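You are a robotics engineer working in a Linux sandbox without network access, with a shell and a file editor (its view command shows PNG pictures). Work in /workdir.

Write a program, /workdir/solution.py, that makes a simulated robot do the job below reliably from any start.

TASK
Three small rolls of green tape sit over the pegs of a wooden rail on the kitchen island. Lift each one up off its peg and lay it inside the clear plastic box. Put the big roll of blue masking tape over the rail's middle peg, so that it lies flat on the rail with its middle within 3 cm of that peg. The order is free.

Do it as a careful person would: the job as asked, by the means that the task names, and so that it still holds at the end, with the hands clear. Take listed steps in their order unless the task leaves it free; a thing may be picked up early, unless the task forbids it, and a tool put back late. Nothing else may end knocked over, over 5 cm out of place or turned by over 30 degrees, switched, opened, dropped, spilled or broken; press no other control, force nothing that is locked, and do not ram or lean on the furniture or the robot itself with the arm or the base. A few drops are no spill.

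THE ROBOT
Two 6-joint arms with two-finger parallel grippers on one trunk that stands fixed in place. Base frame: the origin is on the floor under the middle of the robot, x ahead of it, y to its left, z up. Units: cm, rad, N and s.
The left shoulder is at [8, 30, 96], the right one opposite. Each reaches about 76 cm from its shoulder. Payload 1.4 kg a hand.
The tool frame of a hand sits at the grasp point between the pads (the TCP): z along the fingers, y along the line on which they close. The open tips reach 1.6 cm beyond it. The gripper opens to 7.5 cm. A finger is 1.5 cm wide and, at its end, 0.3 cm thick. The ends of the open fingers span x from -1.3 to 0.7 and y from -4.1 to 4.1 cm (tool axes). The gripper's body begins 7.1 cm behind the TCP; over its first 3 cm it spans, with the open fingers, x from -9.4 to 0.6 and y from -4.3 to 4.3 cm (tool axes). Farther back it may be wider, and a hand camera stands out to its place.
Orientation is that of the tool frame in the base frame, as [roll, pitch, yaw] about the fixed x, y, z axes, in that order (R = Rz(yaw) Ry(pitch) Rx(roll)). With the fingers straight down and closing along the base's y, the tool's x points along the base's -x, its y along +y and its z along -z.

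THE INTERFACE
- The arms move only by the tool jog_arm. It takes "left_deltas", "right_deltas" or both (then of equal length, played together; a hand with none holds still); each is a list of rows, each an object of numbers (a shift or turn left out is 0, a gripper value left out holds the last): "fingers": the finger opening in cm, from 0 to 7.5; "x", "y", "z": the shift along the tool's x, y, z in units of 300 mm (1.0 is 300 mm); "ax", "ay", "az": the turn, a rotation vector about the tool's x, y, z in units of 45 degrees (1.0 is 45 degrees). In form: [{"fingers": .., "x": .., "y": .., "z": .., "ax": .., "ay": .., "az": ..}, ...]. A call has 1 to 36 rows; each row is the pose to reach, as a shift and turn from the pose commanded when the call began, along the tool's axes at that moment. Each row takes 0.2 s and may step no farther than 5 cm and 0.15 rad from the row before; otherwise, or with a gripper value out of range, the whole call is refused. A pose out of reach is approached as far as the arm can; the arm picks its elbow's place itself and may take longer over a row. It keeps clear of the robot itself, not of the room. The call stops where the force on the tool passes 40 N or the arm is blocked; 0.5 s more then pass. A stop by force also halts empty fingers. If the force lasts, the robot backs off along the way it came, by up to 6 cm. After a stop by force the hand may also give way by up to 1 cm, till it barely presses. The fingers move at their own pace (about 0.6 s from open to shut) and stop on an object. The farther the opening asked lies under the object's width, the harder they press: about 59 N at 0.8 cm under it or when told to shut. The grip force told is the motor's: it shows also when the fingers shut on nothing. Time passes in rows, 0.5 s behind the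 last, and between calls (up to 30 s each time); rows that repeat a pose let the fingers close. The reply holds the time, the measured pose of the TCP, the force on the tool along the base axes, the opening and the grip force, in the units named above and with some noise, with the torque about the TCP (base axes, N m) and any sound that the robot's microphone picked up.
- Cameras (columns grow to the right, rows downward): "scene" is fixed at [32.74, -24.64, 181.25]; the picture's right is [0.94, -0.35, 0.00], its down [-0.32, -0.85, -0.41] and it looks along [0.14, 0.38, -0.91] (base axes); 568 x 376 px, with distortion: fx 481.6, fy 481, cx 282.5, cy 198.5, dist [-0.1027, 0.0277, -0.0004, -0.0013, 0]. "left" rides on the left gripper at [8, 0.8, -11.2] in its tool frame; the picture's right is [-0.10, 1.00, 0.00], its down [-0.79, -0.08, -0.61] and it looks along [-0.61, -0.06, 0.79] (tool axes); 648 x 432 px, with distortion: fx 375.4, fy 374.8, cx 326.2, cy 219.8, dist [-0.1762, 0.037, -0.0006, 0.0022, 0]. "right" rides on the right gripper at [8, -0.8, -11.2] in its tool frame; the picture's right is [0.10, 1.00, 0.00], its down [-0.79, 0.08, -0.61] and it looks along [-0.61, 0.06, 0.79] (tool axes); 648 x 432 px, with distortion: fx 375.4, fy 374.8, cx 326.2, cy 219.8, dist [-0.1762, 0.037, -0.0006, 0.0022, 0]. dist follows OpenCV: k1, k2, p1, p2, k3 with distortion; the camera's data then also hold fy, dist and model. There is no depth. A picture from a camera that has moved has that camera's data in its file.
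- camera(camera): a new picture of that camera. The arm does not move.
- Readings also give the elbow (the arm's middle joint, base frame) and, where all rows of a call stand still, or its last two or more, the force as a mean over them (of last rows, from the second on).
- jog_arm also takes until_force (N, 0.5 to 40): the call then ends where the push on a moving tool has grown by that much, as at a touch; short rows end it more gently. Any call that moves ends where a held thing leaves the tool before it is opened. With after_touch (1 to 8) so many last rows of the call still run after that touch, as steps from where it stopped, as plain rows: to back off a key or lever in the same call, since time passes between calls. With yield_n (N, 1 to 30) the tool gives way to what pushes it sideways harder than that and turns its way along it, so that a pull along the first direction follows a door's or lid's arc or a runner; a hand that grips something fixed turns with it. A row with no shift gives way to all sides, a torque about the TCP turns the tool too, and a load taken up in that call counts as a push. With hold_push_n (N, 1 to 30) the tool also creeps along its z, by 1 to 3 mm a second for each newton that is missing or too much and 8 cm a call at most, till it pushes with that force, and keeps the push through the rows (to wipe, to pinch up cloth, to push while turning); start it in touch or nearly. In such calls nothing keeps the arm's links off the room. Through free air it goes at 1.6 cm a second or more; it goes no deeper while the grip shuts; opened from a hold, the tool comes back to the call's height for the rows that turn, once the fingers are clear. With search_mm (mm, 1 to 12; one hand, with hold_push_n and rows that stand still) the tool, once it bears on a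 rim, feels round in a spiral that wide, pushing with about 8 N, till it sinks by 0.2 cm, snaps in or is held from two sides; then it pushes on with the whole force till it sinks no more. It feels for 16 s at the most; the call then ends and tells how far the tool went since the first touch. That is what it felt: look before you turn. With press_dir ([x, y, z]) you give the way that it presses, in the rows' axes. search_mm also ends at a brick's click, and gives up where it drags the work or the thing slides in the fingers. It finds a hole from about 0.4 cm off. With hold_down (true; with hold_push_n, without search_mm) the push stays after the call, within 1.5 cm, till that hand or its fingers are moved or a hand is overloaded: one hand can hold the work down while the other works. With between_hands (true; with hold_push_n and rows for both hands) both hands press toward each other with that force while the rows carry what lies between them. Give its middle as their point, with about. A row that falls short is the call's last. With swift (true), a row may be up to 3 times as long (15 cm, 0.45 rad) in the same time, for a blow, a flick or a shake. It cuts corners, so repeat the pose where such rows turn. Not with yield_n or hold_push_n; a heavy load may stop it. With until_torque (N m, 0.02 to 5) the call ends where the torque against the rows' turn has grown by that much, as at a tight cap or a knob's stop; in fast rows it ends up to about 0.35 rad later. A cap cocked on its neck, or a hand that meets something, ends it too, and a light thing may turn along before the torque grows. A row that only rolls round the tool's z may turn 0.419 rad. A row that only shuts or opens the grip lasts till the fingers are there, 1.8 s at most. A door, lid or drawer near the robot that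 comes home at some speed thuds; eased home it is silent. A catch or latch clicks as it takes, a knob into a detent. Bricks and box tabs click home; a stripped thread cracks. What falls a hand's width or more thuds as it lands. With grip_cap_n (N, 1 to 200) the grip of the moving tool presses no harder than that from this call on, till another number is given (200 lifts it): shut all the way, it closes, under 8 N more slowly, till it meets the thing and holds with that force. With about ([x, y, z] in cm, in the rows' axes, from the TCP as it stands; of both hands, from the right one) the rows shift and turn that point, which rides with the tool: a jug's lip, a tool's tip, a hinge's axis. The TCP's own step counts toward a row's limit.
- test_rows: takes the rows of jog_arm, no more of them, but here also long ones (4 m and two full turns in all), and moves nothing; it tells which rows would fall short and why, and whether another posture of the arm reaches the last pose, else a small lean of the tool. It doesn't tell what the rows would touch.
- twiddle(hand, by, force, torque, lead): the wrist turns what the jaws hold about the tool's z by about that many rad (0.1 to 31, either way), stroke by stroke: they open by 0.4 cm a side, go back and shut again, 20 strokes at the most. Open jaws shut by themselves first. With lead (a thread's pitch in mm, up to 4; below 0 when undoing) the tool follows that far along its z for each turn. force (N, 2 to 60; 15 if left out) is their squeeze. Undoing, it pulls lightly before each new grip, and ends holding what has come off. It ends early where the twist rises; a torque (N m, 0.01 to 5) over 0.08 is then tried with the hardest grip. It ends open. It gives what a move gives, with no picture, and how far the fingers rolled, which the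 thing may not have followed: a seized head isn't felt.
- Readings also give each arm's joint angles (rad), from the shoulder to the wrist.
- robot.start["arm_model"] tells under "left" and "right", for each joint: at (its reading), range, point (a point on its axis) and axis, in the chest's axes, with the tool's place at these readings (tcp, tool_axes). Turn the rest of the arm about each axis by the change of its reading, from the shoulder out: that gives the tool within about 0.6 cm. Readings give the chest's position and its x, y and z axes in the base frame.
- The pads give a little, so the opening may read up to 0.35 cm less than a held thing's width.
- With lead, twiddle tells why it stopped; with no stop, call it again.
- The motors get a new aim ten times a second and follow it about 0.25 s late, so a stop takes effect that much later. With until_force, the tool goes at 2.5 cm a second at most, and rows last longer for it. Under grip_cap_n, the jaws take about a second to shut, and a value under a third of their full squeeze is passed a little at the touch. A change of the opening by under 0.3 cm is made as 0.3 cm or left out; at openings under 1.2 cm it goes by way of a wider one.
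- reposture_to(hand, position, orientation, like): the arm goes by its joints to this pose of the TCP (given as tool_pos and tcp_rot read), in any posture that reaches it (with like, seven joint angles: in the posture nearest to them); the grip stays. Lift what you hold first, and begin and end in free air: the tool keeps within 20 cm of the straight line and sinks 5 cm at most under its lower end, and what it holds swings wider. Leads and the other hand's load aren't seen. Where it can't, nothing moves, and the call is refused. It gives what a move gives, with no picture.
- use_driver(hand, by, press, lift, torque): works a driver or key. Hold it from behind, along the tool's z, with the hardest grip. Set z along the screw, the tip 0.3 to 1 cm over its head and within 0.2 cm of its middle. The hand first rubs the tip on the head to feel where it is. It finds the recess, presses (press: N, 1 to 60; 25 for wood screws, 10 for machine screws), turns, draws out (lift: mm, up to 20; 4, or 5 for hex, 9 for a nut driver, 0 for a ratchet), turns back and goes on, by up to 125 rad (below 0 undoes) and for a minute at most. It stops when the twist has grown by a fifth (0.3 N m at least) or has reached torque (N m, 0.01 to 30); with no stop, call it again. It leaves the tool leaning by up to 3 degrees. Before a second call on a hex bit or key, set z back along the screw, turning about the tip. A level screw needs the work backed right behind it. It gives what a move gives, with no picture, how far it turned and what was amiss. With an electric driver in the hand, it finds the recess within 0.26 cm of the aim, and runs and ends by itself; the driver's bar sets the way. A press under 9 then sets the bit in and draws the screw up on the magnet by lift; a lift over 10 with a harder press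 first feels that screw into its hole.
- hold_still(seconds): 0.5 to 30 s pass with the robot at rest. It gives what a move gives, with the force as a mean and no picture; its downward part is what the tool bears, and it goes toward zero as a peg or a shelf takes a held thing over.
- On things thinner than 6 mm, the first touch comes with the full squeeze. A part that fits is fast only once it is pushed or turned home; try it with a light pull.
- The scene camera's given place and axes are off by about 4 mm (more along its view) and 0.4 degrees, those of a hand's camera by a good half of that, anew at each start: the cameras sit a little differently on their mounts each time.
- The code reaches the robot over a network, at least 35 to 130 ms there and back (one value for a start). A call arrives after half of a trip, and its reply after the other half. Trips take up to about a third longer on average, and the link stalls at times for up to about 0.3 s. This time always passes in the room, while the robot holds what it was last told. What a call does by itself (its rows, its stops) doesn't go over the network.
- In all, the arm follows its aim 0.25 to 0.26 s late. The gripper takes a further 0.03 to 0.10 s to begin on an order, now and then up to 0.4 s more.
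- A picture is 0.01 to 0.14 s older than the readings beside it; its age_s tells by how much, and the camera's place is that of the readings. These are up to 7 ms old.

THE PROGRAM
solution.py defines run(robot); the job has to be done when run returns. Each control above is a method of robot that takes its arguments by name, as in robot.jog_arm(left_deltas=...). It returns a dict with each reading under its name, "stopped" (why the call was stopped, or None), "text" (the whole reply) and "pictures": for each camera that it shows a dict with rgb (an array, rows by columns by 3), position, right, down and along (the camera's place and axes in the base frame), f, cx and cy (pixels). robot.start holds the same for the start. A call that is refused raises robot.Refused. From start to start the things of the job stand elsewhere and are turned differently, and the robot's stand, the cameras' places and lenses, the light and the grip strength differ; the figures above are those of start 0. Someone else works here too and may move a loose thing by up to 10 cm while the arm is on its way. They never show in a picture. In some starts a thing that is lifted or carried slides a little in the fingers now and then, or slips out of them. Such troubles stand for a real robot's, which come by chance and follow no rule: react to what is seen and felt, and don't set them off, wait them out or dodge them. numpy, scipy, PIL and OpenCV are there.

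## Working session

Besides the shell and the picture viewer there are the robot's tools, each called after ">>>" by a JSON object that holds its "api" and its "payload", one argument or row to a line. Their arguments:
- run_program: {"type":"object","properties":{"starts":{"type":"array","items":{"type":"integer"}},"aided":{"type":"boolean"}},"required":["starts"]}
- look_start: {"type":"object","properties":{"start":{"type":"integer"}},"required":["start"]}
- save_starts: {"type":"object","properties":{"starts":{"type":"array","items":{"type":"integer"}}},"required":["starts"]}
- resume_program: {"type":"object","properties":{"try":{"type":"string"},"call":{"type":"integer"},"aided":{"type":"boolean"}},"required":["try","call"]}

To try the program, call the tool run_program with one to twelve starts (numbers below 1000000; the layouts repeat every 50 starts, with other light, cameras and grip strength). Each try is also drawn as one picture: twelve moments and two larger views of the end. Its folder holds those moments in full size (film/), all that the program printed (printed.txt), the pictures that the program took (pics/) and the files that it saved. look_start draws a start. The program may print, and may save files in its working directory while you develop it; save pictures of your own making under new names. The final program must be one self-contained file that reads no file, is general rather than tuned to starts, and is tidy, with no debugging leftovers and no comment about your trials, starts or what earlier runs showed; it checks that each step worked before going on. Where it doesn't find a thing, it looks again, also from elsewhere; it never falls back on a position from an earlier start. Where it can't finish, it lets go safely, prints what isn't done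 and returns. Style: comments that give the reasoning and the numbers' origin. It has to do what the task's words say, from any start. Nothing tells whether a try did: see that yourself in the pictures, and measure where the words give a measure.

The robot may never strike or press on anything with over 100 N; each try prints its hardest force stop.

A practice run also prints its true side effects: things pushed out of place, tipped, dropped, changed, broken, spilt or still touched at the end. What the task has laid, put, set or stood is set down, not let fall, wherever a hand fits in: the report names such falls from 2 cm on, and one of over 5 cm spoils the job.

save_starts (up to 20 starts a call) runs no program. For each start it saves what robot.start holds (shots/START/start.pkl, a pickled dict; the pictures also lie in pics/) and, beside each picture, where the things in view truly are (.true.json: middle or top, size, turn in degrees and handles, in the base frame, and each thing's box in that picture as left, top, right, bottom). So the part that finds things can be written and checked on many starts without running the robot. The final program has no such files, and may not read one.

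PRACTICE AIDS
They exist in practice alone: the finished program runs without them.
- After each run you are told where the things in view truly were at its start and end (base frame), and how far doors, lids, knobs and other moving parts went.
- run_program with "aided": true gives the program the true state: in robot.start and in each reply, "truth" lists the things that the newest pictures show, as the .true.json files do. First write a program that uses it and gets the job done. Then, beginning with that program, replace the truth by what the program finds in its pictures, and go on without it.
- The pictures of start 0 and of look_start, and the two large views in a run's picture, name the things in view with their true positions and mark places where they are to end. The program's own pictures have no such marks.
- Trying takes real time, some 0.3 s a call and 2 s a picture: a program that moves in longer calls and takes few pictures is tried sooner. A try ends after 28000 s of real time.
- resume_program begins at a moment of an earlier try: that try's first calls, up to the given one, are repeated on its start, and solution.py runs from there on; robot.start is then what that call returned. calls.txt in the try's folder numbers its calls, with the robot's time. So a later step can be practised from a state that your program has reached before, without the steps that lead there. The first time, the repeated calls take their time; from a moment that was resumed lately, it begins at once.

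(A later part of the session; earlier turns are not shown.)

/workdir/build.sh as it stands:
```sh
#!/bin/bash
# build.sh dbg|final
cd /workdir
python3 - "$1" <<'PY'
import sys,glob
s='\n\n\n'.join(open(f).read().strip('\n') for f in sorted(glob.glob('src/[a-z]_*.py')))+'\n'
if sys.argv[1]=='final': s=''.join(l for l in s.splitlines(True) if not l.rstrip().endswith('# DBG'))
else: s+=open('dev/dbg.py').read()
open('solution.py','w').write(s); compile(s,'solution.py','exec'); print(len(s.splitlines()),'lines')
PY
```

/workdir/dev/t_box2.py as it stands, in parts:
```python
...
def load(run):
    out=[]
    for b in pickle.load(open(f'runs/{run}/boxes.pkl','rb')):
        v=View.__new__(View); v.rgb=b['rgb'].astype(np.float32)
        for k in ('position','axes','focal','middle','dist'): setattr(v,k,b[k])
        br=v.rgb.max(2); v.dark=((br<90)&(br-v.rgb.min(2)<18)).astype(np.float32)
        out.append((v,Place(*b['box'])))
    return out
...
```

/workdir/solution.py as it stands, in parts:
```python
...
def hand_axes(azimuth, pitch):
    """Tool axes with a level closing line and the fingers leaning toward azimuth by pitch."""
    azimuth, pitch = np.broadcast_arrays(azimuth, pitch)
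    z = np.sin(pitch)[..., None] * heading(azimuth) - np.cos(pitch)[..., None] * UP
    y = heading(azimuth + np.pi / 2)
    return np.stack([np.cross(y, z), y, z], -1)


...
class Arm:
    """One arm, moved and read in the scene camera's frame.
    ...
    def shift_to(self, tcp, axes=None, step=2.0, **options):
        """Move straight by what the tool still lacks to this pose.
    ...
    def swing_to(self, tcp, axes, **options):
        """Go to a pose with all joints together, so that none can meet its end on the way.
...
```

```bash
cd /workdir; cat src/b_vision.py
```

```text
# ---------------------------------------------------------------- pictures

class View:
    """A picture with its lens and its camera's place (rows of axes: right, down, along)."""

    def __init__(self, picture):
        self.rgb = cv2.GaussianBlur(picture["rgb"].astype(np.float32), (0, 0), 0.7)
        self.position = np.array(picture["position"], float)
        given = [picture["right"], picture["down"], picture["along"]]
        u, _, vt = np.linalg.svd(np.array(given, float))
        self.axes = u @ vt
        self.focal = np.array([picture["f"], picture.get("fy", picture["f"])])
        self.middle = np.array([picture["cx"], picture["cy"]])
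        self.dist = np.array(picture.get("dist", np.zeros(5)), float)
        # The robot is dark and grey; nothing of the job is.
        bright = self.rgb.max(2)
        self.dark = ((bright < 90) & (bright - self.rgb.min(2) < 18)).astype(np.float32)
        # How strongly each pixel has a roll's colour; linear, so that edges stay in place.
        self.tint = {roll: self.rgb @ np.float32(roll.weights) / 255 for roll in (GREEN, BLUE)}
        # The same without the brightness: 0 on wood, and cut off at 0.2, which a roll passes.
        self.purity = {roll: np.clip(tint * 255 / (bright + 25), 0, 0.2)
                       for roll, tint in self.tint.items()}
        # The log ratio of blue to red, which light and shade leave alone.
        self.blueness = np.log((self.rgb[..., 2] + 20) / (self.rgb[..., 0] + 20))

    def project(self, points):
        seen = (points - self.position) @ self.axes.T
        depth = np.maximum(seen[..., 2], 0.01)
        x, y = seen[..., 0] / depth, seen[..., 1] / depth
        k1, k2, p1, p2, k3 = self.dist
        r2 = x * x + y * y
        gain = 1 + r2 * (k1 + r2 * (k2 + r2 * k3))
        bent = np.stack([x * gain + 2 * p1 * x * y + p2 * (r2 + 2 * x * x),
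                         y * gain + 2 * p2 * x * y + p1 * (r2 + 2 * y * y)], -1)
        return np.clip(bent * self.focal + self.middle, -9999, 9999)

    def outward(self, points, tangents):
        """Pixels of points on an outline, and the outline's outward normals in the picture."""
        pixels = self.project(points)
        along = self.project(points + 0.01 * tangents) - pixels
        along /= np.linalg.norm(along, axis=1, keepdims=True) + 1e-9
        return pixels, np.column_stack([-along[:, 1], along[:, 0]])

    def shows(self, points):
        """Whether points lie within the picture."""
        seen = (points - self.position) @ self.axes.T
        pixels = self.project(points)
        # Far off the axis the lens model folds points back into the picture.
        ahead = np.linalg.norm(seen[..., :2], axis=-1) < 1.5 * seen[..., 2]
        return ahead & ((pixels >= 0) & (pixels < self.dark.shape[::-1])).all(-1)

    def behind(self, point, z):
        """Where the line of sight through a point reaches height z."""
        way = point - self.position
        return self.position + way * (z - self.position[2]) / way[2]

    def pixels_per_cm(self, point):
        return self.focal[0] / norm(point - self.position)


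def sample(image, pixels, outside=0.0):
    """Values of an image at an array of pixels with one or two leading dimensions."""
    grid = pixels.astype(np.float32).reshape(len(pixels), -1, 2)
    values = cv2.remap(image, grid, None, cv2.INTER_LINEAR, borderValue=(outside,) * 4)
    return values.reshape(pixels.shape[:-1] + image.shape[2:])


def level_grid(centre, reach, cell):
    """Points of a level grid that reaches so far in x and y from its centre."""
    x, y = np.meshgrid(*[np.arange(-r, r + cell / 2, cell) for r in reach])
    return centre + np.stack([x, y, 0 * x], -1)


# ---------------------------------------------------------------- finding rolls

Sighting = namedtuple("Sighting", "roll centre axis support")


def roll_outline(roll, centre, axis, eye, count=48):
    """Points and tangents of the edges at which a roll's colour ends, seen from eye."""
    height = (eye - centre) @ axis
    toward = eye - centre - height * axis
    distance = norm(toward) + 1e-6
    toward /= distance
    aside = np.cross(axis, toward)
    angles = (np.arange(count) + 0.5) * 2 * np.pi / count
    radial = np.outer(np.cos(angles), toward) + np.outer(np.sin(angles), aside)
    along = np.cross(axis, radial)
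    wall_seen = np.cos(angles) > roll.radius / distance
    points, tangents = [], []
    for side in (1, -1):
        face = centre + side * roll.half * axis
        face_seen = side * height > roll.half
        # A rim is on the silhouette where just one of the two surfaces at it shows.
        edge = wall_seen != face_seen
        points.append(face + roll.radius * radial[edge])
        tangents.append(along[edge] * (side if face_seen else -side))
        if side * height > roll.half + 0.12 * distance:
            points.append(face + roll.bore * radial[::2])
            tangents.append(-side * along[::2])
        if distance > 1.5 * roll.radius:
            graze = np.arccos(roll.radius / distance)
            flank = roll.radius * (np.cos(graze) * toward + side * np.sin(graze) * aside)
            points.append(centre + flank + np.outer(np.linspace(-0.7, 0.7, 5) * roll.half, axis))
            tangents.append(np.tile(side * axis, (5, 1)))
    return np.vstack(points), np.vstack(tangents)


def strongest_edges(image, pixels, normals, window):
    """Offset along each normal at which the image falls most steeply, and by how much."""
    steps = np.arange(-window - 1.5, window + 1.6, 0.5)
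    profile = sample(image, pixels[:, None] + steps[:, None] * normals[:, None], np.nan)
    fall = np.nan_to_num(profile[:, :-4] - profile[:, 4:])
    steps = steps[2:-2]
    best = np.argmax(fall * (1 - 0.3 * (steps / steps[-1]) ** 2), 1).clip(1, len(steps) - 2)
    before, peak, after = (fall[np.arange(len(best)), best + i] for i in (-1, 0, 1))
    between = np.clip((before - after) / (2 * (before - 2 * peak + after) - 1e-9), -1, 1)
    return steps[best] + 0.5 * between, peak


def fit_roll(view, roll, centre, axis, height_doubt, axis_doubt):
    """Fit a roll's outline to the picture's edges, from a guess that is within 0.7 cm.

    The doubts (cm, rad) say how far the guessed height and axis may be off. The support of
    the result is the share of the unhidden outline that lies on an edge.
    """
    scale = view.pixels_per_cm(centre)
    state = np.zeros(6)                                  # shift and turn from the guess
    for reach in (0.8, 0.5, 0.3, 0.15, 0.1):
        rotation = turn(state[3:])
        points, tangents = roll_outline(roll, centre + state[:3], rotation @ axis, view.position)
        pixels, normals = view.outward(points, tangents)
        window = max(2.0, round(reach * scale))
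        offsets, falls = strongest_edges(view.tint[roll], pixels, normals, window)
        edges = pixels + offsets[:, None] * normals
        unhidden = sample(view.dark, pixels, 1.0) < 0.5
        # An edge against the robot may be a finger's edge in front of the roll.
        free = sample(view.dark, edges + 3 * normals, 1.0) < 0.5
        good = free & (falls > 0.03)
        if good.sum() < 16:
            return Sighting(roll, centre, axis, 0.0)
        body = (points[good] - centre - state[:3]) @ rotation

        def misfit(s):
            moved = view.project(centre + s[:3] + body @ turn(s[3:]).T)
            return ((moved - edges[good]) * normals[good]).sum(1)

        for _ in range(3):
            weight = 1 / np.sqrt(1 + (misfit(state) / max(0.5, window / 5)) ** 2)
            state = least_squares(lambda s: np.r_[weight * misfit(s), s[:2] / 3, s[2] / height_doubt,
                                                  s[3:] / axis_doubt], state, max_nfev=4).x
    on_edge = (np.abs(misfit(state)) < 1.0).sum()
    support = on_edge / max((unhidden & free).sum(), on_edge, 0.5 * len(points))
    return Sighting(roll, centre + state[:3], turn(state[3:]) @ axis, float(support))


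def search_roll(view, roll, centre, axis, reach):
    """The place within reach of centre where a roll's outline best encloses its colour, and
    how well it does."""
    points, tangents = roll_outline(roll, centre, axis, view.position, 24)
    _, normals = view.outward(points, tangents)
    band = normals * max(1.5, 0.25 * view.pixels_per_cm(centre))
    across = np.arange(-reach, reach + 0.01, 0.3)
    # The distance shows only in the size, which a far camera can't tell.
    along = across[::2] if norm(centre - view.position) < 50 else [0.0]
    sight = (centre - view.position) / norm(centre - view.position)
    right = np.cross(view.axes[1], sight)
    frame = np.array([right / norm(right), np.cross(sight, right / norm(right)), sight])
    shifts = np.stack(np.meshgrid(across, across, along), -1).reshape(-1, 3) @ frame
    pixels = view.project(points + shifts[:, None])
    purity = view.purity[roll]
    score = (sample(purity, pixels - band) - sample(purity, pixels + band)).mean(1)
    return centre + shifts[np.argmax(score)], score.max()


def best_supported(sightings):
    return max(sightings, key=lambda seen: seen.support)


def find_roll(view, guess, reach):
    """A roll as it shows within reach of a guess, with about the guessed tilt."""
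    centre, _ = search_roll(view, guess.roll, guess.centre, guess.axis, reach)
    return best_supported(fit_roll(view, guess.roll, start, guess.axis, 1.0, 0.1)
                          for start in (guess.centre, centre))


def find_tilted_roll(view, guess, reach):
    """A roll as it shows within reach of a guess, however it is tilted."""
    axes = [turn(tilt * heading(way)) @ UP for tilt in np.radians([15, 35, 55, 80])
            for way in np.linspace(0, 2 * np.pi, round(20 * np.sin(tilt)), endpoint=False)]
    matches = sorted(((*search_roll(view, guess.roll, guess.centre, axis, reach), axis)
                      for axis in axes), key=lambda match: -match[1])
    seen = best_supported(fit_roll(view, guess.roll, centre, axis, 1.0, 0.3)
                          for centre, _, axis in matches[:5])
    return seen._replace(axis=np.copysign(1, seen.axis[2]) * seen.axis)


def ring_spots(view, roll, z, region):
    """Middles of the rings of a roll's colour in a region (centre, reach), put at height z."""
    cell = 0.25
    grid = level_grid(at_height(region[0], z), region[1], cell)
    purity = sample(view.purity[roll], view.project(grid)) * view.shows(grid)
    radius = np.linalg.norm(level_grid(np.zeros(3), (roll.radius + 3,) * 2, cell), axis=2)
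    face = (radius > roll.bore + 0.1) & (radius < roll.radius - 0.1)
    # A ring has another colour inside it and round it, unlike a mark on the blue floor.
    hole, around = radius < 0.5 * roll.bore, np.abs(radius - roll.radius - 2.5) < 0.5
    template = face / face.sum() - 0.7 * hole / hole.sum() - 0.7 * around / around.sum()
    score = cv2.filter2D(purity, -1, template)
    spots = []
    while score.max() > 0.06 and len(spots) < 8:
        spots.append(grid[np.unravel_index(np.argmax(score), score.shape)])
        score[np.linalg.norm(grid - spots[-1], axis=2) < 0.8 * roll.radius] = 0
    return spots


# ---------------------------------------------------------------- finding the rail

def peg_map(view, feet):
    """How much a view looks like a bare peg standing on each of these points, from 0 to 1.

    The rail is almost the colour of the island, but the pegs are some 30 % yellower.
    """
    wood = np.where((view.purity[BLUE] > 0.08) | (view.dark > 0.5), np.nan, view.blueness)
    aside = np.cross(feet - view.position, UP)
    aside /= np.linalg.norm(aside, axis=-1, keepdims=True) + 1e-9
    votes = []
    for z in (0.5, 1.1, 1.7, 2.3):
        left, peg, right = (sample(wood, view.project(feet + z * UP + way * aside), np.nan)
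                            for way in (-1.1, 0.0, 1.1))
        votes.append(np.clip(np.nan_to_num(np.minimum(left, right) - peg) / 0.25, 0, 1))
    return np.mean(votes, 0) * view.shows(feet)


def search_rail(view, region, yaws, rings=()):
    """The rail in a region, where three pegs stand in a row; and how well each one shows.

    rings: middles of green rolls at the rail's height; each may hide a peg.
    """
    cell = 0.25
    feet = level_grid(at_height(region[0], RAIL_TOP), np.add(region[1], PEG_PITCH), cell)
    pegs = cv2.GaussianBlur(peg_map(view, feet).astype(np.float32), (0, 0), 0.2 / cell)
    # An edge looks like pegs all along, so what shows between the three counts against them.
    gaps = pegs.copy()
    for ring in rings:
        off = np.linalg.norm((feet - ring)[..., :2], axis=2)
        pegs[off < 2.5] = 0.8 - 0.1 * off[off < 2.5] ** 2
        gaps[off < 5.0] = 0
    middles = level_grid(at_height(region[0], RAIL_TOP), region[1], cell)
    cells = ((middles - feet[0, 0])[..., :2] / cell).astype(np.float32)
    best = (-np.inf, None, None)
    for yaw in yaws:
        step = (heading(yaw)[:2] * PEG_PITCH / cell).astype(np.float32)
        row = np.array([sample(pegs, cells + k * step) for k in (-1, 0, 1)])
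        score = row.mean(0) + row.min(0) - sum(sample(gaps, cells + k * step) for k in (-0.5, 0.5))
        i, j = np.unravel_index(np.argmax(score), score.shape)
        if score[i, j] > best[0]:
            best = (score[i, j], Place(middles[i, j], yaw), row[:, i, j])
    return best[1:]


# ---------------------------------------------------------------- finding the box

def along_line(points, length, marks):
    return np.column_stack([np.interp(marks, length, values) for values in points.T])


def rounded_outline(half, corner, count):
    """Evenly spaced points and outward normals of a level rounded rectangle about the origin."""
    angles = np.linspace(0, 2 * np.pi, 2000, endpoint=False) + 1e-3
    normals = heading(np.r_[angles, angles[0]])
    points = np.sign(normals) * np.r_[np.subtract(half, corner), 0] + corner * normals
    length = np.r_[0, np.cumsum(np.linalg.norm(np.diff(points, axis=0), axis=1))]
    marks = (np.arange(count) + 0.5) * length[-1] / count
    return along_line(points, length, marks), along_line(normals, length, marks)


def search_box(view, region):
    """The best match of the rim's outline within a region (centre, reach).

    The clear plastic makes what lies behind it about 5 % bluer. A match scores by the share of
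    the outline along which the blueness rises inward; far stronger edges belong to other things.
    """
    cell, half = 0.3, 33
    grid = level_grid(at_height(region[0], BOX_RIM), np.add(region[1], half * cell), cell)
    blur = max(0.1, 0.4 * cell * view.pixels_per_cm(grid.mean((0, 1))))
    top = sample(cv2.GaussianBlur(view.blueness, (0, 0), blur), view.project(grid), np.nan)
    top[~view.shows(grid)] = np.nan
    slope = np.gradient(cv2.GaussianBlur(top, (0, 0), 0.17 / cell), cell)
    slope = np.nan_to_num(np.dstack(slope[::-1]))
    steep = np.linalg.norm(slope, axis=2, keepdims=True)
    field = (slope / np.hypot(steep, 0.025) / (1 + (steep / 0.25) ** 2)).astype(np.float32)
    points, normals = rounded_outline(BOX_HALF, BOX_CORNER, 160)
    best = (-np.inf, None)
    for yaw in np.radians(np.arange(0, 180, 4)):
        rotation = turn(yaw * UP)
        cells = np.round(points @ rotation.T / cell).astype(int) + half
        template = np.zeros((2 * half + 1, 2 * half + 1, 2), np.float32)
        np.add.at(template, (cells[:, 1], cells[:, 0]), -(normals @ rotation.T)[:, :2])
        _, score, _, (i, j) = cv2.minMaxLoc(cv2.matchTemplate(field, template, cv2.TM_CCORR))
        if score > best[0]:
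            best = (score, Place(grid[j + half, i + half], yaw))
    return best[1]


def box_silhouette(view, box, count=100):
    """Points (in the box's own axes) on its silhouette, their pixels and outward normals."""
    def flatten(points):
        seen = (box.to_room(points) - view.position) @ view.axes.T
        return (seen[:, :2] / np.maximum(seen[:, 2:], 1.0)).astype(np.float32)

    hulls = []
    for part in BOX_PARTS:
        points = np.vstack([rounded_outline(half, corner, 120)[0] + (z - BOX_RIM) * UP
                            for half, corner, z in part])
        order = cv2.convexHull(flatten(points), returnPoints=False).ravel()
        hulls.append(points[np.r_[order[::-1], order[-1]]])
    points, tangents = [], []
    for hull, other in permutations(hulls):
        length = np.r_[0, np.cumsum(np.linalg.norm(np.diff(flatten(hull), axis=0), axis=1))]
        marks = (np.arange(count) + 0.5) * length[-1] / count
        here, ahead = (along_line(hull, length, marks + step) for step in (0, 0.4 * marks[0]))
        cover = flatten(other)
        bare = [cv2.pointPolygonTest(cover, spot, False) < 0 for spot in flatten(here).tolist()]
        points.append(here[bare])
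        tangents.append((ahead - here)[bare])
    points = np.vstack(points)
    return (points, *view.outward(box.to_room(points), np.vstack(tangents) @ box.axes.T))


def clear_of_things(view):
    """Where a picture shows neither the robot nor a roll, nor their blurred edges."""
    hidden = (view.dark > 0.5) | (view.purity[GREEN] > 0.08) | (view.purity[BLUE] > 0.15)
    return 1 - cv2.dilate(hidden.astype(np.float32), np.ones((7, 7), np.uint8))


def nudge_box(view, box, reach, swing):
    """The place within reach and swing of a guess at which the box's silhouette fits best."""
    scale = view.pixels_per_cm(box.centre)
    clear = clear_of_things(view)
    blueness, weight = (cv2.GaussianBlur(image, (0, 0), max(0.6, 0.1 * scale))
                        for image in (view.blueness * clear, clear))
    blueness /= weight + 1e-6
    shifts = level_grid(np.zeros(3), (reach, reach), 0.25).reshape(-1, 1, 3)
    best = (-np.inf, box)
    for yaw in box.yaw + np.linspace(-swing, swing, 2 * int(swing / 0.04) + 1):
        turned = Place(box.centre, yaw)
        points, _, normals = box_silhouette(view, turned, 60)
        pixels = view.project(turned.to_room(points) + shifts)
        inner, outer = (pixels + way * max(1.5, 0.25 * scale) * normals for way in (-1, 1))
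        rise = sample(blueness, inner) - sample(blueness, outer)
        votes = rise / np.hypot(rise, 0.025) / (1 + (rise / 0.2) ** 2)
        score = (votes * sample(clear, inner) * sample(clear, outer)).mean(1)
        if score.max() > best[0]:
            best = (score.max(), Place(box.centre + shifts[score.argmax(), 0], yaw))
    return best[1]


def fit_box(view, box, height_doubt):
    """Fit the box's silhouette to the picture's edges, from a guess that is within 0.6 cm.

    Returns the place and the share of the unhidden silhouette that lies on an edge.
    """
    scale = view.pixels_per_cm(box.centre)
    blueness = cv2.GaussianBlur(view.blueness, (0, 0), max(0.5, 0.07 * scale))
    clear = clear_of_things(view)
    state = np.zeros(4)                                  # shift and turn from the guess

    def place(s):
        return Place(box.centre + s[:3], box.yaw + s[3])

    for reach in (0.7, 0.45, 0.3, 0.3):
        points, pixels, out = box_silhouette(view, place(state))
        offsets, falls = strongest_edges(blueness, pixels, out, max(2.0, round(reach * scale)))
        edges = pixels + offsets[:, None] * out
        free = sample(clear, pixels) * sample(clear, edges) > 0.5
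        good = free & (falls > 0.008) & (falls < 0.15)
        if good.sum() < 20:
            return box, 0.0

        def misfit(s):
            moved = view.project(place(s).to_room(points))
            return ((moved - edges) * out).sum(1)[good] / max(0.6, 0.07 * scale)

        for _ in range(3):
            weight = 1 / np.sqrt(1 + (misfit(state) * 0.3 / reach) ** 2)
            state = least_squares(lambda s: np.r_[weight * misfit(s), s[:2], s[2] / height_doubt],
                                  state, max_nfev=4).x
    on_edge = (np.abs(misfit(state)) < 1.5).sum()
    return place(state), float(on_edge / max(free.sum(), 0.4 * len(points)))


def find_box(view, guess, reach):
    """The box as it shows in a hand's view within reach of a guess, and the fit's support.

    Glare in the box can mislead the search, so several heights and the guess itself are tried.
    """
    guesses = [nudge_box(view, Place(guess.centre + z * UP, guess.yaw), reach, 0.08 * reach)
               for z in (-0.5, 0.0, 0.5)]
    return max((fit_box(view, box, 0.3) for box in [guess] + guesses), key=lambda fit: fit[1])


# ---------------------------------------------------------------- finding the fingertips

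def camera_offset(view, tcp, axes):
    """How far the hand's camera sits from its given place (tool axes), and the fit's support.

    It is found from the outline of the fully open fingertips, whose true place is known.
    """
    points, tangents = [], []
    for side in (1, -1):
        # The end of the pad, the finger's top, and its outer flank, which thickens backward.
        corners = np.array([[-0.5, 3.75, 1.6], [0.6, 3.75, 1.6], [0.6, 4.0, 1.6], [0.6, 4.2, 0.0]])
        corners[:, 1] *= side
        for a, b, count in zip(corners, corners[1:], (8, 3, 8)):
            points.append(a + np.outer(np.linspace(0.2, 0.85, count), b - a))
            tangents.append(np.tile(side * (a - b), (count, 1)))
    points, tangents = tcp + np.vstack(points) @ axes.T, np.vstack(tangents) @ axes.T
    darkness = -np.minimum(view.rgb.max(2), 170) / 255
    _, normals = view.outward(points, tangents)
    across = np.arange(-0.9, 0.91, 0.075)
    shifts = np.stack(np.meshgrid(across, across, across[::3]), -1).reshape(-1, 3) @ view.axes
    pixels = view.project(points + shifts[:, None])
    contrast = sample(darkness, pixels - 2 * normals) - sample(darkness, pixels + 2 * normals)
    shift = shifts[np.argmax(np.minimum(contrast, 0.15).mean(1))]
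    pixels = view.project(points + shift)
    offsets, falls = strongest_edges(darkness, pixels, normals, 3)
    edges = pixels + offsets[:, None] * normals

    def misfit(s):
        return ((view.project(points + s) - edges) * normals).sum(1) * (falls > 0.06)

    shift = least_squares(lambda s: np.r_[misfit(s), s], shift, loss="cauchy").x
    return -shift @ axes, float(((np.abs(misfit(shift)) < 1.2) & (falls > 0.06)).mean())
```

```bash
cd /workdir; cat src/d_scene.py src/e_plan.py; cat dev/dbg.py dev/nt.sh dev/pics.py dev/lib.py
```

```text
# ---------------------------------------------------------------- the scene

# The part of the island that the arms can reach, as a centre and a reach in x and y.
WORK_AREA = (np.array([58.0, 0.0, 0.0]), (30.0, 56.0))


class Block(namedtuple("Block", "place half corner top")):
    """An obstacle: a rounded rectangle that stands on the island and reaches up to top."""

    def distance(self, points):
        beside = rounded_distance(self.place.local(points), self.half, self.corner)
        above = points[..., 2] - self.top
        return np.hypot(np.maximum(beside, 0), np.maximum(above, 0)) + np.minimum(np.maximum(beside, above), 0)


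def post(centre, radius, top):
    return Block(Place(centre, 0.0), np.array([radius, radius]), radius, top)


def half_height(roll, axis):
    """How far a roll reaches below and above its centre."""
    upright = np.minimum(np.abs(axis[..., 2]), 1)
    return roll.half * upright + roll.radius * np.sqrt(1 - upright ** 2)


def same(a, b):
    """Whether two sightings are of one roll; stacked rolls in the box lie 3.5 cm apart."""
    return a.roll is b.roll and apart(a.centre, b.centre) < 2.4


class Scene:
    """What one picture tells of the things of the job; what it doesn't show is None or missing.

    slack: how far (cm) the camera's place may be off. The scene camera's is right by definition.
    """

    CELL = 0.5

    def __init__(self, view, slack=0.01):
        rings = ring_spots(view, GREEN, RAIL_TOP + 2 * GREEN.half, WORK_AREA)
        rail, pegs = search_rail(view, WORK_AREA, np.radians(np.arange(0, 180, 2)), rings)
        box, support = fit_box(view, search_box(view, WORK_AREA), slack)
        note("  rail", rail.centre, np.degrees(rail.yaw), pegs, "box", box.centre, np.degrees(box.yaw), support)  # DBG
        # True matches give 0.7 or more, for a peg and for the box alike.
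        self.rail = rail if pegs.min() > 0.3 else None
        self.box = box if support > 0.6 else None
        self.rolls = self.find_rolls(view, GREEN, 3, slack) + self.find_rolls(view, BLUE, 1, slack)

    # ---- finding

    def map_island(self, view):
        """Map how far each spot lies from the island's edge and from anything that is on it."""
        self.grid = level_grid(at_height(WORK_AREA[0], TABLE), WORK_AREA[1], self.CELL)
        colour = np.log(sample(view.rgb, view.project(self.grid)) + 10)
        # Most of what surrounds the rail is bare top; shade changes its brightness alone.
        off = colour - np.median(colour[np.linalg.norm(self.grid - self.rail.centre, axis=2) < 20], 0)
        shade = off.mean(2)
        bare = (np.abs(off - shade[..., None]).max(2) < 0.13) & (shade > -0.5)
        bare = cv2.morphologyEx(bare.astype(np.uint8), cv2.MORPH_OPEN, np.ones((3, 3), np.uint8))
        outline = max(cv2.findContours(bare, cv2.RETR_EXTERNAL, cv2.CHAIN_APPROX_SIMPLE)[0], key=cv2.contourArea)
        island = cv2.fillConvexPoly(np.zeros_like(bare), cv2.convexHull(outline), 1)
        things = cv2.morphologyEx(island & (1 - bare), cv2.MORPH_OPEN, np.ones((3, 3), np.uint8))
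        self.to_edge = cv2.distanceTransform(island, cv2.DIST_L2, 5) * self.CELL
        self.to_things = cv2.distanceTransform(1 - things, cv2.DIST_L2, 5) * self.CELL

    def on_map(self, chart, points, outside):
        return sample(chart, (points - self.grid[0, 0])[..., :2] / self.CELL, outside)

    def rest(self, view, seen):
        """Move a sighting along its line of sight till it lies on the rail, the box or the island."""
        on_rail, in_box, on_island = (view.behind(seen.centre, z + half_height(seen.roll, seen.axis))
                                      for z in (RAIL_TOP, BOX_FLOOR, TABLE))
        centre = on_rail if self.over_rail(on_rail) else in_box if self.in_box(in_box) else on_island
        return seen._replace(centre=centre)

    def find_rolls(self, view, roll, count, slack):
        """Up to count rolls of one kind, the clearest first."""
        fits = []
        for spot in ring_spots(view, roll, TABLE + 2 * roll.half, WORK_AREA):
            # The spot is the middle of the top face; a first rest tells what the roll lies on.
            guess = self.rest(view, Sighting(roll, spot - roll.half * UP, UP, 0.0))
            centre = view.behind(spot, guess.centre[2] + roll.half) - roll.half * UP
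            fits.append(fit_roll(view, roll, centre, UP, slack, 0.1 * slack)._replace(axis=UP))
        # In the box the rolls hide parts of each other; elsewhere a poor fit hints at a tilt.
        found = []
        for seen in sorted(fits, key=lambda seen: -seen.support):
            need = 0.35 if self.in_box(seen.centre) else 0.7
            if seen.support < need and len(found) < count and not self.in_box(seen.centre):
                tilted = find_tilted_roll(view, seen, 3.0)
                seen, need = tilted if tilted.support > seen.support + 0.15 else seen, 0.55
            seen = self.rest(view, seen)
            note("  roll", roll.name, seen.centre, seen.axis, seen.support)  # DBG
            if seen.support > need and not any(same(seen, other) for other in found):
                found.append(seen)
        return sorted(found, key=lambda seen: -seen.support)[:count]

    def complete(self, other):
        """Take over from another scene what this one lacks."""
        self.rail, self.box = self.rail or other.rail, self.box or other.box
        self.rolls += [seen for seen in other.rolls if not any(same(seen, own) for own in self.rolls)]

    def move_box(self, box):
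        self.rolls = [seen._replace(centre=box.carry(seen.centre, self.box)) if self.in_box(seen.centre) else seen
                      for seen in self.rolls]
        self.box = box

    # ---- asking

    def rolls_of(self, roll, boxed):
        return [seen for seen in self.rolls if seen.roll is roll and self.in_box(seen.centre) == boxed]

    def over_rail(self, point):
        return self.rail is not None and (np.abs(self.rail.local(point)) < RAIL_HALF).all()

    def in_box(self, point):
        return self.box is not None and rounded_distance(self.box.local(point), BOX_HALF, BOX_CORNER) < -1.5

    def blocks(self):
        blocks = [Block(self.rail, RAIL_HALF, 0.1, RAIL_TOP)]
        blocks += [post(self.rail.centre + k * PEG_PITCH * heading(self.rail.yaw), 0.45, PEG_TOP) for k in (-1, 0, 1)]
        blocks += [post(seen.centre, seen.roll.radius, seen.centre[2] + half_height(seen.roll, seen.axis))
                   for seen in self.rolls]
        return blocks + ([Block(self.box, BOX_HALF, BOX_CORNER, BOX_RIM + 0.2)] if self.box else [])

    def room_in_box(self, points):
        """Distance of points from the inside of the box's tapered wall."""
        share = np.clip((points[..., 2:] - BOX_FLOOR) / (BOX_RIM - BOX_FLOOR), 0, 1)
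        half = BOX_FLOOR_HALF + share * (BOX_HALF - 0.4 - BOX_FLOOR_HALF)
        inside = -rounded_distance(self.box.local(points), half, BOX_CORNER - 0.4)
        return np.maximum(inside, points[..., 2] - BOX_RIM - 0.2)


# ---------------------------------------------------------------- planning

# A way to take a roll. The tool's point pad is put out from the roll's axis along the closing
# line and up from its middle. The fingers come down at opening, shut to about width and let go
# at release. The hand would like to lean by pitch.
Grip = namedtuple("Grip", "pad out up opening width release pitch")
ACROSS = Grip(np.array([0.0, 0.0, 0.9]), 0.0, 0.2, 7.5, 6.05, 7.5, 0.5)
# A finger is a wedge that points straight down when the hand leans by 0.33 rad. It goes 1.35 cm
# into a green roll, starting in the middle of the hole, and 2.3 cm into the blue one.
GREEN_WALL = Grip(np.array([-0.4, 0.0, 0.55]), 2.3, GREEN.half, 4.2, 1.55, 2.6, 0.33)
BLUE_WALL = Grip(np.array([-0.65, 0.0, -0.4]), 4.15, BLUE.half, 3.8, 1.1, 2.8, 0.33)

PITCHES = np.radians(np.arange(5, 66, 5))           # of the hand against the roll's axis
SWINGS = np.radians(np.arange(-100, 101, 10))       # about that axis, from the shoulder's bearing
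LEANS = np.radians([-20, -10, 0, 10, 20])           # of hand and roll together, away from the shoulder

# A hold: the tool's place and axes in the roll's frame (origin in its middle, z along its axis).
Hold = namedtuple("Hold", "tcp axes")
Load = namedtuple("Load", "arm roll grip hold")
Goal = namedtuple("Goal", "point cost")             # point: under the middle of the roll
# frame: the axes of the roll's frame where it is taken or laid.
Plan = namedtuple("Plan", "cost arm hold frame goal")


def carry_height(roll):
    """Height of a carried roll's middle: 2 cm clear of the pegs, the highest things about."""
    return PEG_TOP + 2.0 + roll.half


def finger_points(gap):
    """Points on the edges of both fingers, in tool axes."""
    z = np.arange(1.6, -7.2, -0.5)
    back = np.interp(-z, [-1.6, 0, 3, 7.1], [-0.7, -1.7, -4.2, -9.4])
    thickness = np.interp(-z, [-1.6, 0, 3, 6], [0.3, 0.45, 1.2, 2.2])
    return np.vstack([np.column_stack([x, side * (gap / 2 + out), z])
                      for x in (0.65 + 0 * z, (back + 0.65) / 2, back)
                      for side in (1, -1) for out in (0 * z, thickness)])


# Balls (x, y, z, radius) round the camera, its mount and the front of the gripper's body.
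BULK = np.array([[8.0, y, -11.2, 1.8] for y in (-0.8, 0.8)] + [[4.5, 0.0, -12.5, 2.0]]
                + [[x, y, -8.1, 1.0] for x in (-8.4, -4.0, 0.4) for y in (-4, -2, 0, 2, 4)])


def rate(arm, scene, roll, centre, tcps, axes, gap):
    """Cost of tool poses that take or leave a roll at centre; inf where they won't do."""
    shape = tcps.shape[:-1]
    tcps, axes = tcps.reshape(-1, 3), axes.reshape(-1, 3, 3)
    cost = np.zeros(len(tcps))
    # The hand must reach the pose and rise from it without turning. A nearly straight elbow
    # follows small corrections badly.
    for lift in (carry_height(roll) - centre[2], 0.0):
        fit = np.isfinite(cost)
        elbow = arm.solve_all(tcps[fit] + lift * UP, axes[fit])[:, 2] + arm.error[2]
        cost[fit] += np.where(np.isnan(elbow), np.inf, np.maximum(1.0 - elbow, 0) ** 2)
    fit = np.isfinite(cost)
    if fit.any():
        rooms = hand_room(scene, roll, centre, tcps[fit], axes[fit], gap)
        cost[fit] += np.where(rooms.min(0) > 0.2, (np.maximum(1.5 - rooms, 0) ** 2).sum(0), np.inf)
    return cost.reshape(shape)


def hand_room(scene, roll, centre, tcps, axes, gap):
    """For each obstacle and each pose, the least distance between the hand and that obstacle."""
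    fingers, bulk = (tcps[:, None] + points @ axes.swapaxes(1, 2) for points in (finger_points(gap), BULK[:, :3]))
    rooms = [(bulk[..., 2] - BULK[:, 3] - TABLE).min(1)]
    boxed = scene.in_box(centre)
    for block in scene.blocks():
        room = (block.distance(bulk) - BULK[:, 3]).min(1)
        # The fingers needn't keep off the roll itself, its peg or whatever it lies on.
        in_the_way = block.top > centre[2] - roll.half + 0.5 and apart(block.place.centre, centre) > 1.8
        if boxed and block.place is scene.box:
            # The light box and the rolls in it give way, so the fingers may come closer to them.
            room = np.minimum(room, scene.room_in_box(fingers).min(1) + 0.5)
        elif in_the_way and block.distance(centre) < 12:
            room = np.minimum(room, block.distance(fingers).min(1) + (1.0 if boxed else 0.0))
        rooms.append(room)
    if not boxed and scene.on_map(scene.to_things, centre[None], 0.0)[0] > roll.radius:
        # On a bare spot, mind the things that aren't of the job too; the mallet is 4 cm high.
        beside = scene.on_map(scene.to_things, bulk, 20.0)
        rooms.append((np.maximum(beside, bulk[..., 2] - TABLE - 4) - BULK[:, 3]).min(1))
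    return np.array(rooms)


def holds_of(grip, side):
    """The holds of a grip, one for each pitch; side tells which wall lies between the fingers."""
    axes = hand_axes(0.0, PITCHES)
    return Hold(np.array([0.0, side * grip.out, grip.up]) - axes @ grip.pad, axes)


def rate_frames(arm, scene, roll, centres, frames, holds, gap):
    """Best cost of each hold over frames (by lean and swing), and the frames that give it."""
    tcps = centres[:, None, None] + holds.tcp @ frames.swapaxes(-1, -2)
    cost = rate(arm, scene, roll, centres[len(centres) // 2], tcps, frames[:, :, None] @ holds.axes, gap)
    # A roll that is let go with its edge down still drops by the rest of the way.
    drop = centres[:, 2] - centres[:, 2].min()
    cost = (cost + 0.2 * SWINGS[:, None] ** 2 + 1.2 * drop[:, None, None] ** 2).reshape(-1, len(holds.tcp))
    return cost.min(0), frames.reshape(-1, 3, 3)[cost.argmin(0)]


def rate_taking(arm, scene, seen, holds, gap):
    frames = tipping(seen.axis) @ turn(np.outer(arm.bearing(seen.centre) + SWINGS, UP))
    return rate_frames(arm, scene, seen.roll, seen.centre[None], frames[None], holds, gap)


def rate_laying(arm, scene, roll, goal, holds, gap):
    bearing = arm.bearing(goal.point)
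    leans = turn(np.outer(LEANS, heading(bearing - np.pi / 2)))
    frames = leans[:, None] @ turn(np.outer(bearing + SWINGS, UP))
    centres = goal.point + np.outer(half_height(roll, leans[:, :, 2]), UP)
    cost, frames = rate_frames(arm, scene, roll, centres, frames, holds, gap)
    return cost + goal.cost, frames


def reaches(arm, roll, points, pitch):
    """Whether an arm can hold a roll at carrying height over each point, pointing straight out."""
    tcps = points * [1, 1, 0] + (carry_height(roll) + roll.half) * UP
    return ~np.isnan(arm.solve_all(tcps, hand_axes(arm.bearing(points), pitch))[:, 0])


def cheapest(arm, roll, goals):
    """The goals worth rating for an arm; it reaches farthest with the hand well forward."""
    points = np.array([goal.point for goal in goals]).reshape(-1, 3)
    near = reaches(arm, roll, points, np.radians(70)) | reaches(arm, roll, points, np.radians(30))
    return sorted((goal for goal, fit in zip(goals, near) if fit), key=lambda goal: goal.cost)[:40]


def plan_taking(arms, scene, seen, grip, goals):
    """The cheapest way to take a roll such that it can be laid at one of the goals, or None."""
    best = Plan(np.inf, None, None, None, None)
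    for arm, side in product(arms, (1, -1) if grip.out else (1,)):
        holds = holds_of(grip, side)
        taking, frames = rate_taking(arm, scene, seen, holds, grip.opening)
        taking += (PITCHES - grip.pitch) ** 2
        for goal in cheapest(arm, seen.roll, goals):
            worth = np.flatnonzero(taking + goal.cost < best.cost)
            if not len(worth):
                break
            some = Hold(holds.tcp[worth], holds.axes[worth])
            total = taking[worth] + rate_laying(arm, scene, seen.roll, goal, some, grip.release)[0]
            if total.min() < best.cost:
                i = worth[total.argmin()]
                best = Plan(total.min(), arm, Hold(holds.tcp[i], holds.axes[i]), frames[i], goal)
    return best if best.arm else None


def hardship(arms, scene, seen, grip):
    """How hard a roll is to take at all."""
    return min(rate_taking(arm, scene, seen, holds_of(grip, 1), grip.opening)[0].min() for arm in arms)


def plan_laying(arm, scene, roll, hold, gap, goals):
    """The cheapest way to lay a roll that is in the hand at one of the goals, or None."""
    best = Plan(np.inf, None, None, None, None)
    for goal in cheapest(arm, roll, goals):
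        if goal.cost < best.cost:
            cost, frames = rate_laying(arm, scene, roll, goal, Hold(hold.tcp[None], hold.axes[None]), gap)
            if cost[0] < best.cost:
                best = Plan(cost[0], arm, hold, frames[0], goal)
    return best if best.arm else None


def box_goals(scene):
    """Two rolls fit side by side on the box's floor; the third goes on top of them."""
    inside = [seen.centre for seen in scene.rolls_of(GREEN, boxed=True)]
    ends = [at_height(scene.box.centre, BOX_FLOOR) + way * 3.5 * heading(scene.box.yaw) for way in (1, -1)]
    free = [end for end in ends if all(apart(end, centre) > 2 * GREEN.radius - 0.4 for centre in inside)]
    stacks = [at_height(centre, centre[2] + GREEN.half) for centre in inside]
    if len(inside) > 1:
        stacks = [at_height(np.mean(inside, 0), max(stack[2] for stack in stacks))]
    places = [(end, 0.0) for end in free] + [(stack, 4.0 if free else 0.0) for stack in stacks]
    # Where the hand can't get all the way down, the roll is let go a little higher.
    return [Goal(point + drop * UP, cost + 2 * drop ** 2) for point, cost in places for drop in (0, 1, 2, 3)]


def island_goals(scene, roll, near):
    """Free spots to set a roll down; the more room and the nearer to a point, the cheaper."""
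    spots = scene.grid[::4, ::4].reshape(-1, 3)
    room = np.min([block.distance(spots + UP) for block in scene.blocks()]
                  + [scene.on_map(scene.to_things, spots, 0.0)], 0) - roll.radius
    edge = scene.on_map(scene.to_edge, spots, 0.0) - roll.radius
    cost = 0.2 * np.maximum(3.5 - room, 0) ** 2 + 0.2 * np.maximum(4 - edge, 0) ** 2
    cost += 0.02 * np.linalg.norm(spots - near, axis=1)
    return [Goal(spot, total) for spot, total, fit in zip(spots, cost, (room > 1.5) & (edge > 1.5)) if fit]


def staging_goals(arms, scene, seen, grip, goals):
    """Free spots for a roll, each with the cost of bringing it on, by a grip, to the goals."""
    stages = island_goals(scene, seen.roll, seen.centre)
    spots = np.array([stage.point for stage in stages]).reshape(-1, 3)
    onward = np.full(len(stages), np.inf)
    for arm in arms:
        laying = np.min([np.full(len(PITCHES), np.inf)]
                        + [rate_laying(arm, scene, seen.roll, goal, holds_of(grip, side), grip.release)[0]
                           for goal in cheapest(arm, seen.roll, goals)[:6] for side in (1, -1)], 0)
        # 1.5 cm farther out, so that a roll which lands a little off is still within reach.
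        farther = spots + 1.5 * heading(arm.bearing(spots))
        for pitch, cost in zip(PITCHES, laying + (PITCHES - grip.pitch) ** 2):
            if np.isfinite(cost):
                onward = np.where(reaches(arm, seen.roll, farther, pitch), np.minimum(onward, cost), onward)
    return [Goal(stage.point, stage.cost + cost) for stage, cost in zip(stages, onward) if np.isfinite(cost)]
import pickle as _pk
np.set_printoptions(precision=2, suppress=True, linewidth=200)
_LOG=[]; _F=open('notes.txt','w')
def note(*a):
    print(*[('%.2f'%x if isinstance(x,(float,np.floating)) else x) for x in a],file=_F,flush=True)
class _Spy:
    def __init__(s,r): s.r=r; s.start=r.start; s.Refused=r.Refused; s.n=0; s.truth=r.start.get('truth')
    def __getattr__(s,n):
        f=getattr(s.r,n)
        def g(**k):
            o=f(**k); s.n+=1
            if n=='camera':
                note('    pic',k['camera'],'call',s.n)
                if 'truth' in o: s.truth=o['truth']
            else:
                for l in o['text'].split('\n'):
                    if not (l.startswith(('left_','right_','chest','t:')) or 'joints allow' in l): note('    !!',l)
            return o
        return g
def tell(robot,names=('insulating tape','food box','masking tape roll','dowelled rail')):
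    if robot.truth: note('  TRUTH',*[f"{x['name'][:4]} {x['centre']} y{x['yaw']:.0f} t{x['tilt']} |" for x in robot.truth if x['name'] in names and 'centre' in x])
_run=run
def run(robot):
    try: _run(_Spy(robot))
    finally: _pk.dump([(v.position,v.axes,n,c) for v,n,c in _VIEWS],open('views.pkl','wb'))
_VIEWS=[]; _look=Arm.look; _JOB=[]; _init=Job.__init__
def _i(self,r): _init(self,r); _JOB.append(self)
Job.__init__=_i
def _l(self):
    v=_look(self); s=_JOB[-1].scene
    _VIEWS.append((v,self.robot.n,dict(side=self.side,tcp=self.tcp,axes=self.axes,rail=s.rail and tuple(s.rail),box=s.box and tuple(s.box),rolls=[(x.roll.name,x.centre,x.axis) for x in s.rolls])))
    if len(_VIEWS)>1: o=_VIEWS[-2][0]; o.rgb=o.tint=o.purity=o.blueness=o.dark=None
    return v
Arm.look=_l
#!/bin/bash
# nt.sh RUN [pattern]  compact notes; lines carry the call number of the last picture
awk '/^    pic/{c=$4;next} /^    mark|^  roll |^  rail \[/{next} {if ($0 ~ /^    [lr] /) print; else print "#" c, $0}' /workdir/runs/$1/notes.txt | sed -E 's/ +/ /g; s/ F \[[^]]*\]//; s/\[ /[/g; s/ \]/]/g' | grep -E "${2:-.}"
# pics.py RUN cols width call...   montage of the pictures taken at these calls
import sys,re,glob; sys.path.insert(0,'/workdir/dev'); from mont import mont
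def files(run):
    calls=[int(m) for m in re.findall(r'pic \w+ call (\d+)',open(f'/workdir/runs/{run}/notes.txt').read())]
    return dict(zip(calls,[f for f in sorted(glob.glob(f'/workdir/runs/{run}/pics/*.png')) if not f.split('/')[-1].startswith('000')]))
if __name__=='__main__':
    fs=[]
    for a in sys.argv[3:]:
        if 'start' in a: F=files(a)
        else: fs.append(F[int(a)])
    w=int(sys.argv[2]); mont(fs,'/workdir/out/m.png',int(sys.argv[1]),w,w*2//3)
import pickle,glob,sys,os
import numpy as np
np.set_printoptions(precision=2, suppress=True, linewidth=200)
def note(*a): pass
for f in sorted(glob.glob('/workdir/src/[a-z]_*.py')): exec(compile(open(f).read(),f,'exec'))
class Fake:
    def __init__(s,start): s.start=start
def things(tr,n): return [x for x in tr if x['name']==n and 'centre' in x]
import json,time
def load_pic(path):
    p=json.load(open(path[:-4]+'.json')); p['rgb']=cv2.imread(path)[...,::-1]; return View(p)
sys.path.insert(0,'/workdir/dev')
from pics import files as _files
def hand_view(run,call):
    pos,ax,n,c=[x for x in pickle.load(open(f'runs/{run}/views.pkl','rb')) if x[2]==call][0]
    v=load_pic(_files(run)[call]); v.position,v.axes=pos,ax
    c['rolls']=[Sighting(GREEN if n[0]=='g' else BLUE,p,a,1) for n,p,a in c['rolls']]
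    for k in ('rail','box'): c[k]=c[k] and Place(*c[k])
    return v,c
def draw(im,v,s,col,k=1):
    for p in v.project(roll_outline(s.roll,s.centre,s.axis,v.position)[0]): cv2.circle(im,tuple(np.round(p*k).astype(int).tolist()),2,col,-1)
```

```bash
cd /workdir; ls runs | tail -12; R=$(ls -d runs/013*start0* runs/013*/*0 2>/dev/null | head -3); echo $R; ls runs/013* | head -30
```

```text
010_start5
010_start6
010_start8
011_start21
012_start0
012_start21
013_start0
013_start18
013_start2
013_start29
013_start46
013_start6
runs/013_start0
runs/013_start0:
calls.txt
film
film.png
notes.txt
pics
printed.txt
solution.py
views.pkl

runs/013_start18:
calls.txt
film
film.png
notes.txt
pics
printed.txt
solution.py
views.pkl

runs/013_start2:
calls.txt
film
film.png
notes.txt
pics
printed.txt
solution.py
views.pkl
```

```bash
cd /workdir; dev/nt.sh 013_start0 | awk '/^#5[0-9] |^#6[0-9] /{p=1} /^#7[0-9] /{p=0} p' | cut -c1-220 | head -50; sed -n 55,70p runs/013_start0/calls.txt | cut -c1-200
```

```text
#51 hold [-0.05 0.06 0.] [-0.01 0.] 0.98 gap 1.56
#51 box seen [0.19 0.25 0.51] -0.39 0.92
#51 LAY [45.52 -9.96 89.2] cost 1.15 tilt 10.00 az -55.46
 l 8 at [46.93 -8.02 100.62] lag [0.03 0.15 0.87] gap 1.56 
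#53 hold [-0.02 0.03 0.03] [-0. -0.] 0.95 gap 1.56
#53 box seen [0.41 -0.21 0.08] -1.80 0.74
 l 2 at [47.15 -8.26 99.09] lag [-0.04 0.3 0.28] gap 1.56 
 l 2 at [47.26 -8.43 99.37] lag [-0.04 0.32 -0.08] gap 1.56 
 l 4 at [47.01 -8.25 96.15] lag [-0.09 0.33 -1.23] gap 1.56 
 l 4 at [47.07 -8.38 94.51] lag [-0.07 0.21 -0.87] gap 1.56 
 l 4 at [47.17 -8.35 93.29] lag [-0. 0.17 -0.1] gap 1.56 
 l 4 at [47.12 -8.42 92.45] lag [-0. 0.07 0.95] gap 1.56 
 l 3 at [47.25 -8.46 92.46] lag [0.08 -0.03 2.01] gap 1.56 
#53 lay miss [0.19 0.02 0.74] lag [0.08 -0.03 2.01]
 l 2 at [47.17 -8.34 92.46] lag [-0.09 0.13 0.42] gap 1.56 
 l 5 at [47.17 -8.39 92.56] lag [-0.1 0.08 0.52] gap 2.50 
 l 9 at [47.63 -8.78 98.42] lag [-0.28 0.27 -1.37] gap 2.57 
#62 !! left hand out of reach, approached as far as the arm can: row 1 (row 1: the arm can't take that pose from this posture; short by 1.9 cm and 0.0 rad)
 l 2 at [47.94 -9.04 101.02] lag [-0.02 0.06 -0.93] gap 2.57 SHORT
 l 30 at [23.87 45.85 104.68] lag [-0.14 -0.15 0.68] gap 7.49 
#67 TRUTH insu [47.4, -6.6, 90.1] y-105 t0 | insu [62.0, 3.8, 93.5] y-90 t0 | insu [62.0, 11.8, 93.5] y-90 t0 | mask [47.3, 15.0, 90.6] y176 t0 |
 l 21 at [53.96 17.73 102.2] lag [-0.1 0.4 0.21] gap 7.49 
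#69 learn 0.46 [0.99 0.99 0.99] [0.01 -2.29 3.06 -4.08 0.46 0.62] [-2.1 -0.03 0.1]
#69 confirm [61.06 11.88 93.6] [0.01 0.06 0.05] [-0. -0.] 0.97
#69 TAKE left green roll [61.06 11.82 93.55] cost 1.53 hold [-0.64 0. 0.84] pitch 45.00 az -38.27 goal [52. 28. 88.85]
 l 10 at [60.46 12.76 99.31] lag [-0.09 0.48 0.24] gap 7.49 
 l 2 at [60.6 12.18 98.] lag [0.04 0.37 0.31] gap 7.49 
55 90.6 s jog_arm
56 92.0 s jog_arm
57 93.3 s jog_arm
58 94.7 s jog_arm
59 96.1 s jog_arm
60 97.3 s jog_arm
61 98.3 s jog_arm
62 98.4 s camera
63 100.2 s jog_arm
64 102.6 s jog_arm
65 103.4 s jog_arm
66 110.0 s jog_arm
67 110.1 s camera
68 119.9 s jog_arm
69 119.9 s camera
70 124.0 s jog_arm
```

```bash
cd /workdir; dev/nt.sh 013_start18 | awk '/^#23[0-9] /{p=1} /^#25[1-9] /{p=0} p' | cut -c1-220 | head -50; sed -n 236,252p runs/013_start18/calls.txt | cut -c1-200
```

```text
#231 closer [0.13 0.06 -0.01] [-0. -0.] 1.00
#231 grasp miss [-0.06 -0.08 -0.02]
 l 7 at [44.78 6.44 91.62] lag [0.11 0.03 0.47] gap 1.30 
 l 10 at [44.37 6.49 98.21] lag [-0.33 0.4 -1.35] gap 1.30 
 l 2 at [44.84 6.22 100.19] lag [-0.27 0.24 -1.25] gap 1.30 
#235 hold [0.39 -0.24 0.14] [-0.01 -0.01] 0.83 gap 1.30
#235 LAY [63.25 1.5 92.6] cost 0.16 tilt 0.00 az -36.45
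 l 13 at [60.18 -1.31 99.78] lag [-0.36 0.04 -0.28] gap 1.26 
#237 hold [-0.11 -0.01 0.02] [0. 0.] 0.81 gap 1.26
#237 rail seen [0. 0.25 0.] 0.00 [0.73 0.85 0.]
 l 2 at [60.5 -1.04 99.89] lag [-0.49 0.14 -0.44] gap 1.26 
 l 4 at [60.77 -1.15 96.81] lag [-0.35 0.06 -1.52] gap 1.26 
 l 4 at [60.83 -1.22 95.81] lag [-0.13 -0.09 -0.76] gap 1.26 
 l 2 at [60.85 -1.16 95.74] lag [0.09 -0.13 -0.08] gap 1.26 
 l 2 at [60.75 -1.2 95.7] lag [0.21 -0.21 0.58] gap 1.26 
 l 2 at [60.75 -1.18 95.68] lag [0.34 -0.27 1.21] gap 1.26 
 l 2 at [60.75 -1.19 95.7] lag [0.46 -0.33 1.85] gap 1.26 
#237 lay miss [0.12 0.04 0.35] lag [0.46 -0.33 1.85]
 l 2 at [60.76 -1.25 95.85] lag [0.09 -0.13 0.54] gap 1.26 
 l 5 at [60.68 -1.2 95.81] lag [0.01 -0.07 0.5] gap 2.77 
 l 6 at [60.63 -1.21 100.4] lag [-0.07 0.1 0.35] gap 2.77 
 l 31 at [24.02 46.06 104.29] lag [0.02 0.06 0.28] gap 7.49 
#250 TRUTH insu [48.9, -14.5, 90.1] y-90 t0 | insu [48.4, -10.8, 92.0] y-144 t0 | insu [48.0, -7.3, 90.1] y-69 t0 | mask [60.6, 5.4, 94.4] y-143 t0 | food [48.3, -10.8, 91.8] y-82 t0 |
#250 MISSING ['the rail']
 l 12 at [35.81 35.94 114.02] lag [-0.11 -0.04 0.02] gap 7.49 
236 386.1 s jog_arm
237 386.2 s camera
238 387.3 s jog_arm
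239 388.6 s jog_arm
240 390.0 s jog_arm
241 390.9 s jog_arm
242 391.9 s jog_arm
243 392.9 s jog_arm
244 393.8 s jog_arm
245 394.8 s jog_arm
246 394.8 s camera
247 396.4 s jog_arm
248 398.1 s jog_arm
249 404.9 s jog_arm
250 405.0 s camera
251 409.2 s jog_arm
252 409.2 s camera
```

```bash
cd /workdir; cat > dev/probe.py <<'EOF'

def run(robot):
    def show(tag):
        r=robot.camera(camera='scene')
        print(tag, r['t'], r['left_tool_pos'], [(x['name'][:4],x['centre'],x['tilt']) for x in r['truth'] if x['name'] in ('food box','masking tape roll','dowelled rail','insulating tape') and 'centre' in x])
    show('start')
    robot.camera(camera='left')
    robot.hold_still(seconds=3)
    show('wait')
    for i in range(4):
        a=Arm(_S(robot,robot.hold_still(seconds=0.5)),'left')
        a.shift_to(a.tcp+[0,0,2.0]); show('up')
    a.swing_to(np.array([24,46,104.]),hand_axes(0.8,0.45),fingers=7.5); show('parked')
class _S:
    def __init__(s,r,o): s.r=r; s.start=dict(r.start,**o); s.jog_arm=r.jog_arm
EOF
./build.sh dbg; cat dev/probe.py >> solution.py; python3 - <<'EOF'
import pickle,glob
s=pickle.load(open(glob.glob('/workdir/shots/0/start.pkl')[0],'rb')); print(s.keys())
EOF
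```

```text
1572 lines
dict_keys(['stopped', 'text', 't', 'left_tool_pos', 'left_tcp_rot', 'left_contact_force', 'left_moment', 'left_finger_gap', 'left_finger_force', 'left_joint angles', 'left_elbow', 'right_tool_pos', 'right_tcp_rot', 'right_contact_force', 'right_moment', 'right_finger_gap', 'right_finger_force', 'right_joint angles', 'right_elbow', 'chest position', 'chest axes', 'pictures', 'arm_model'])
```

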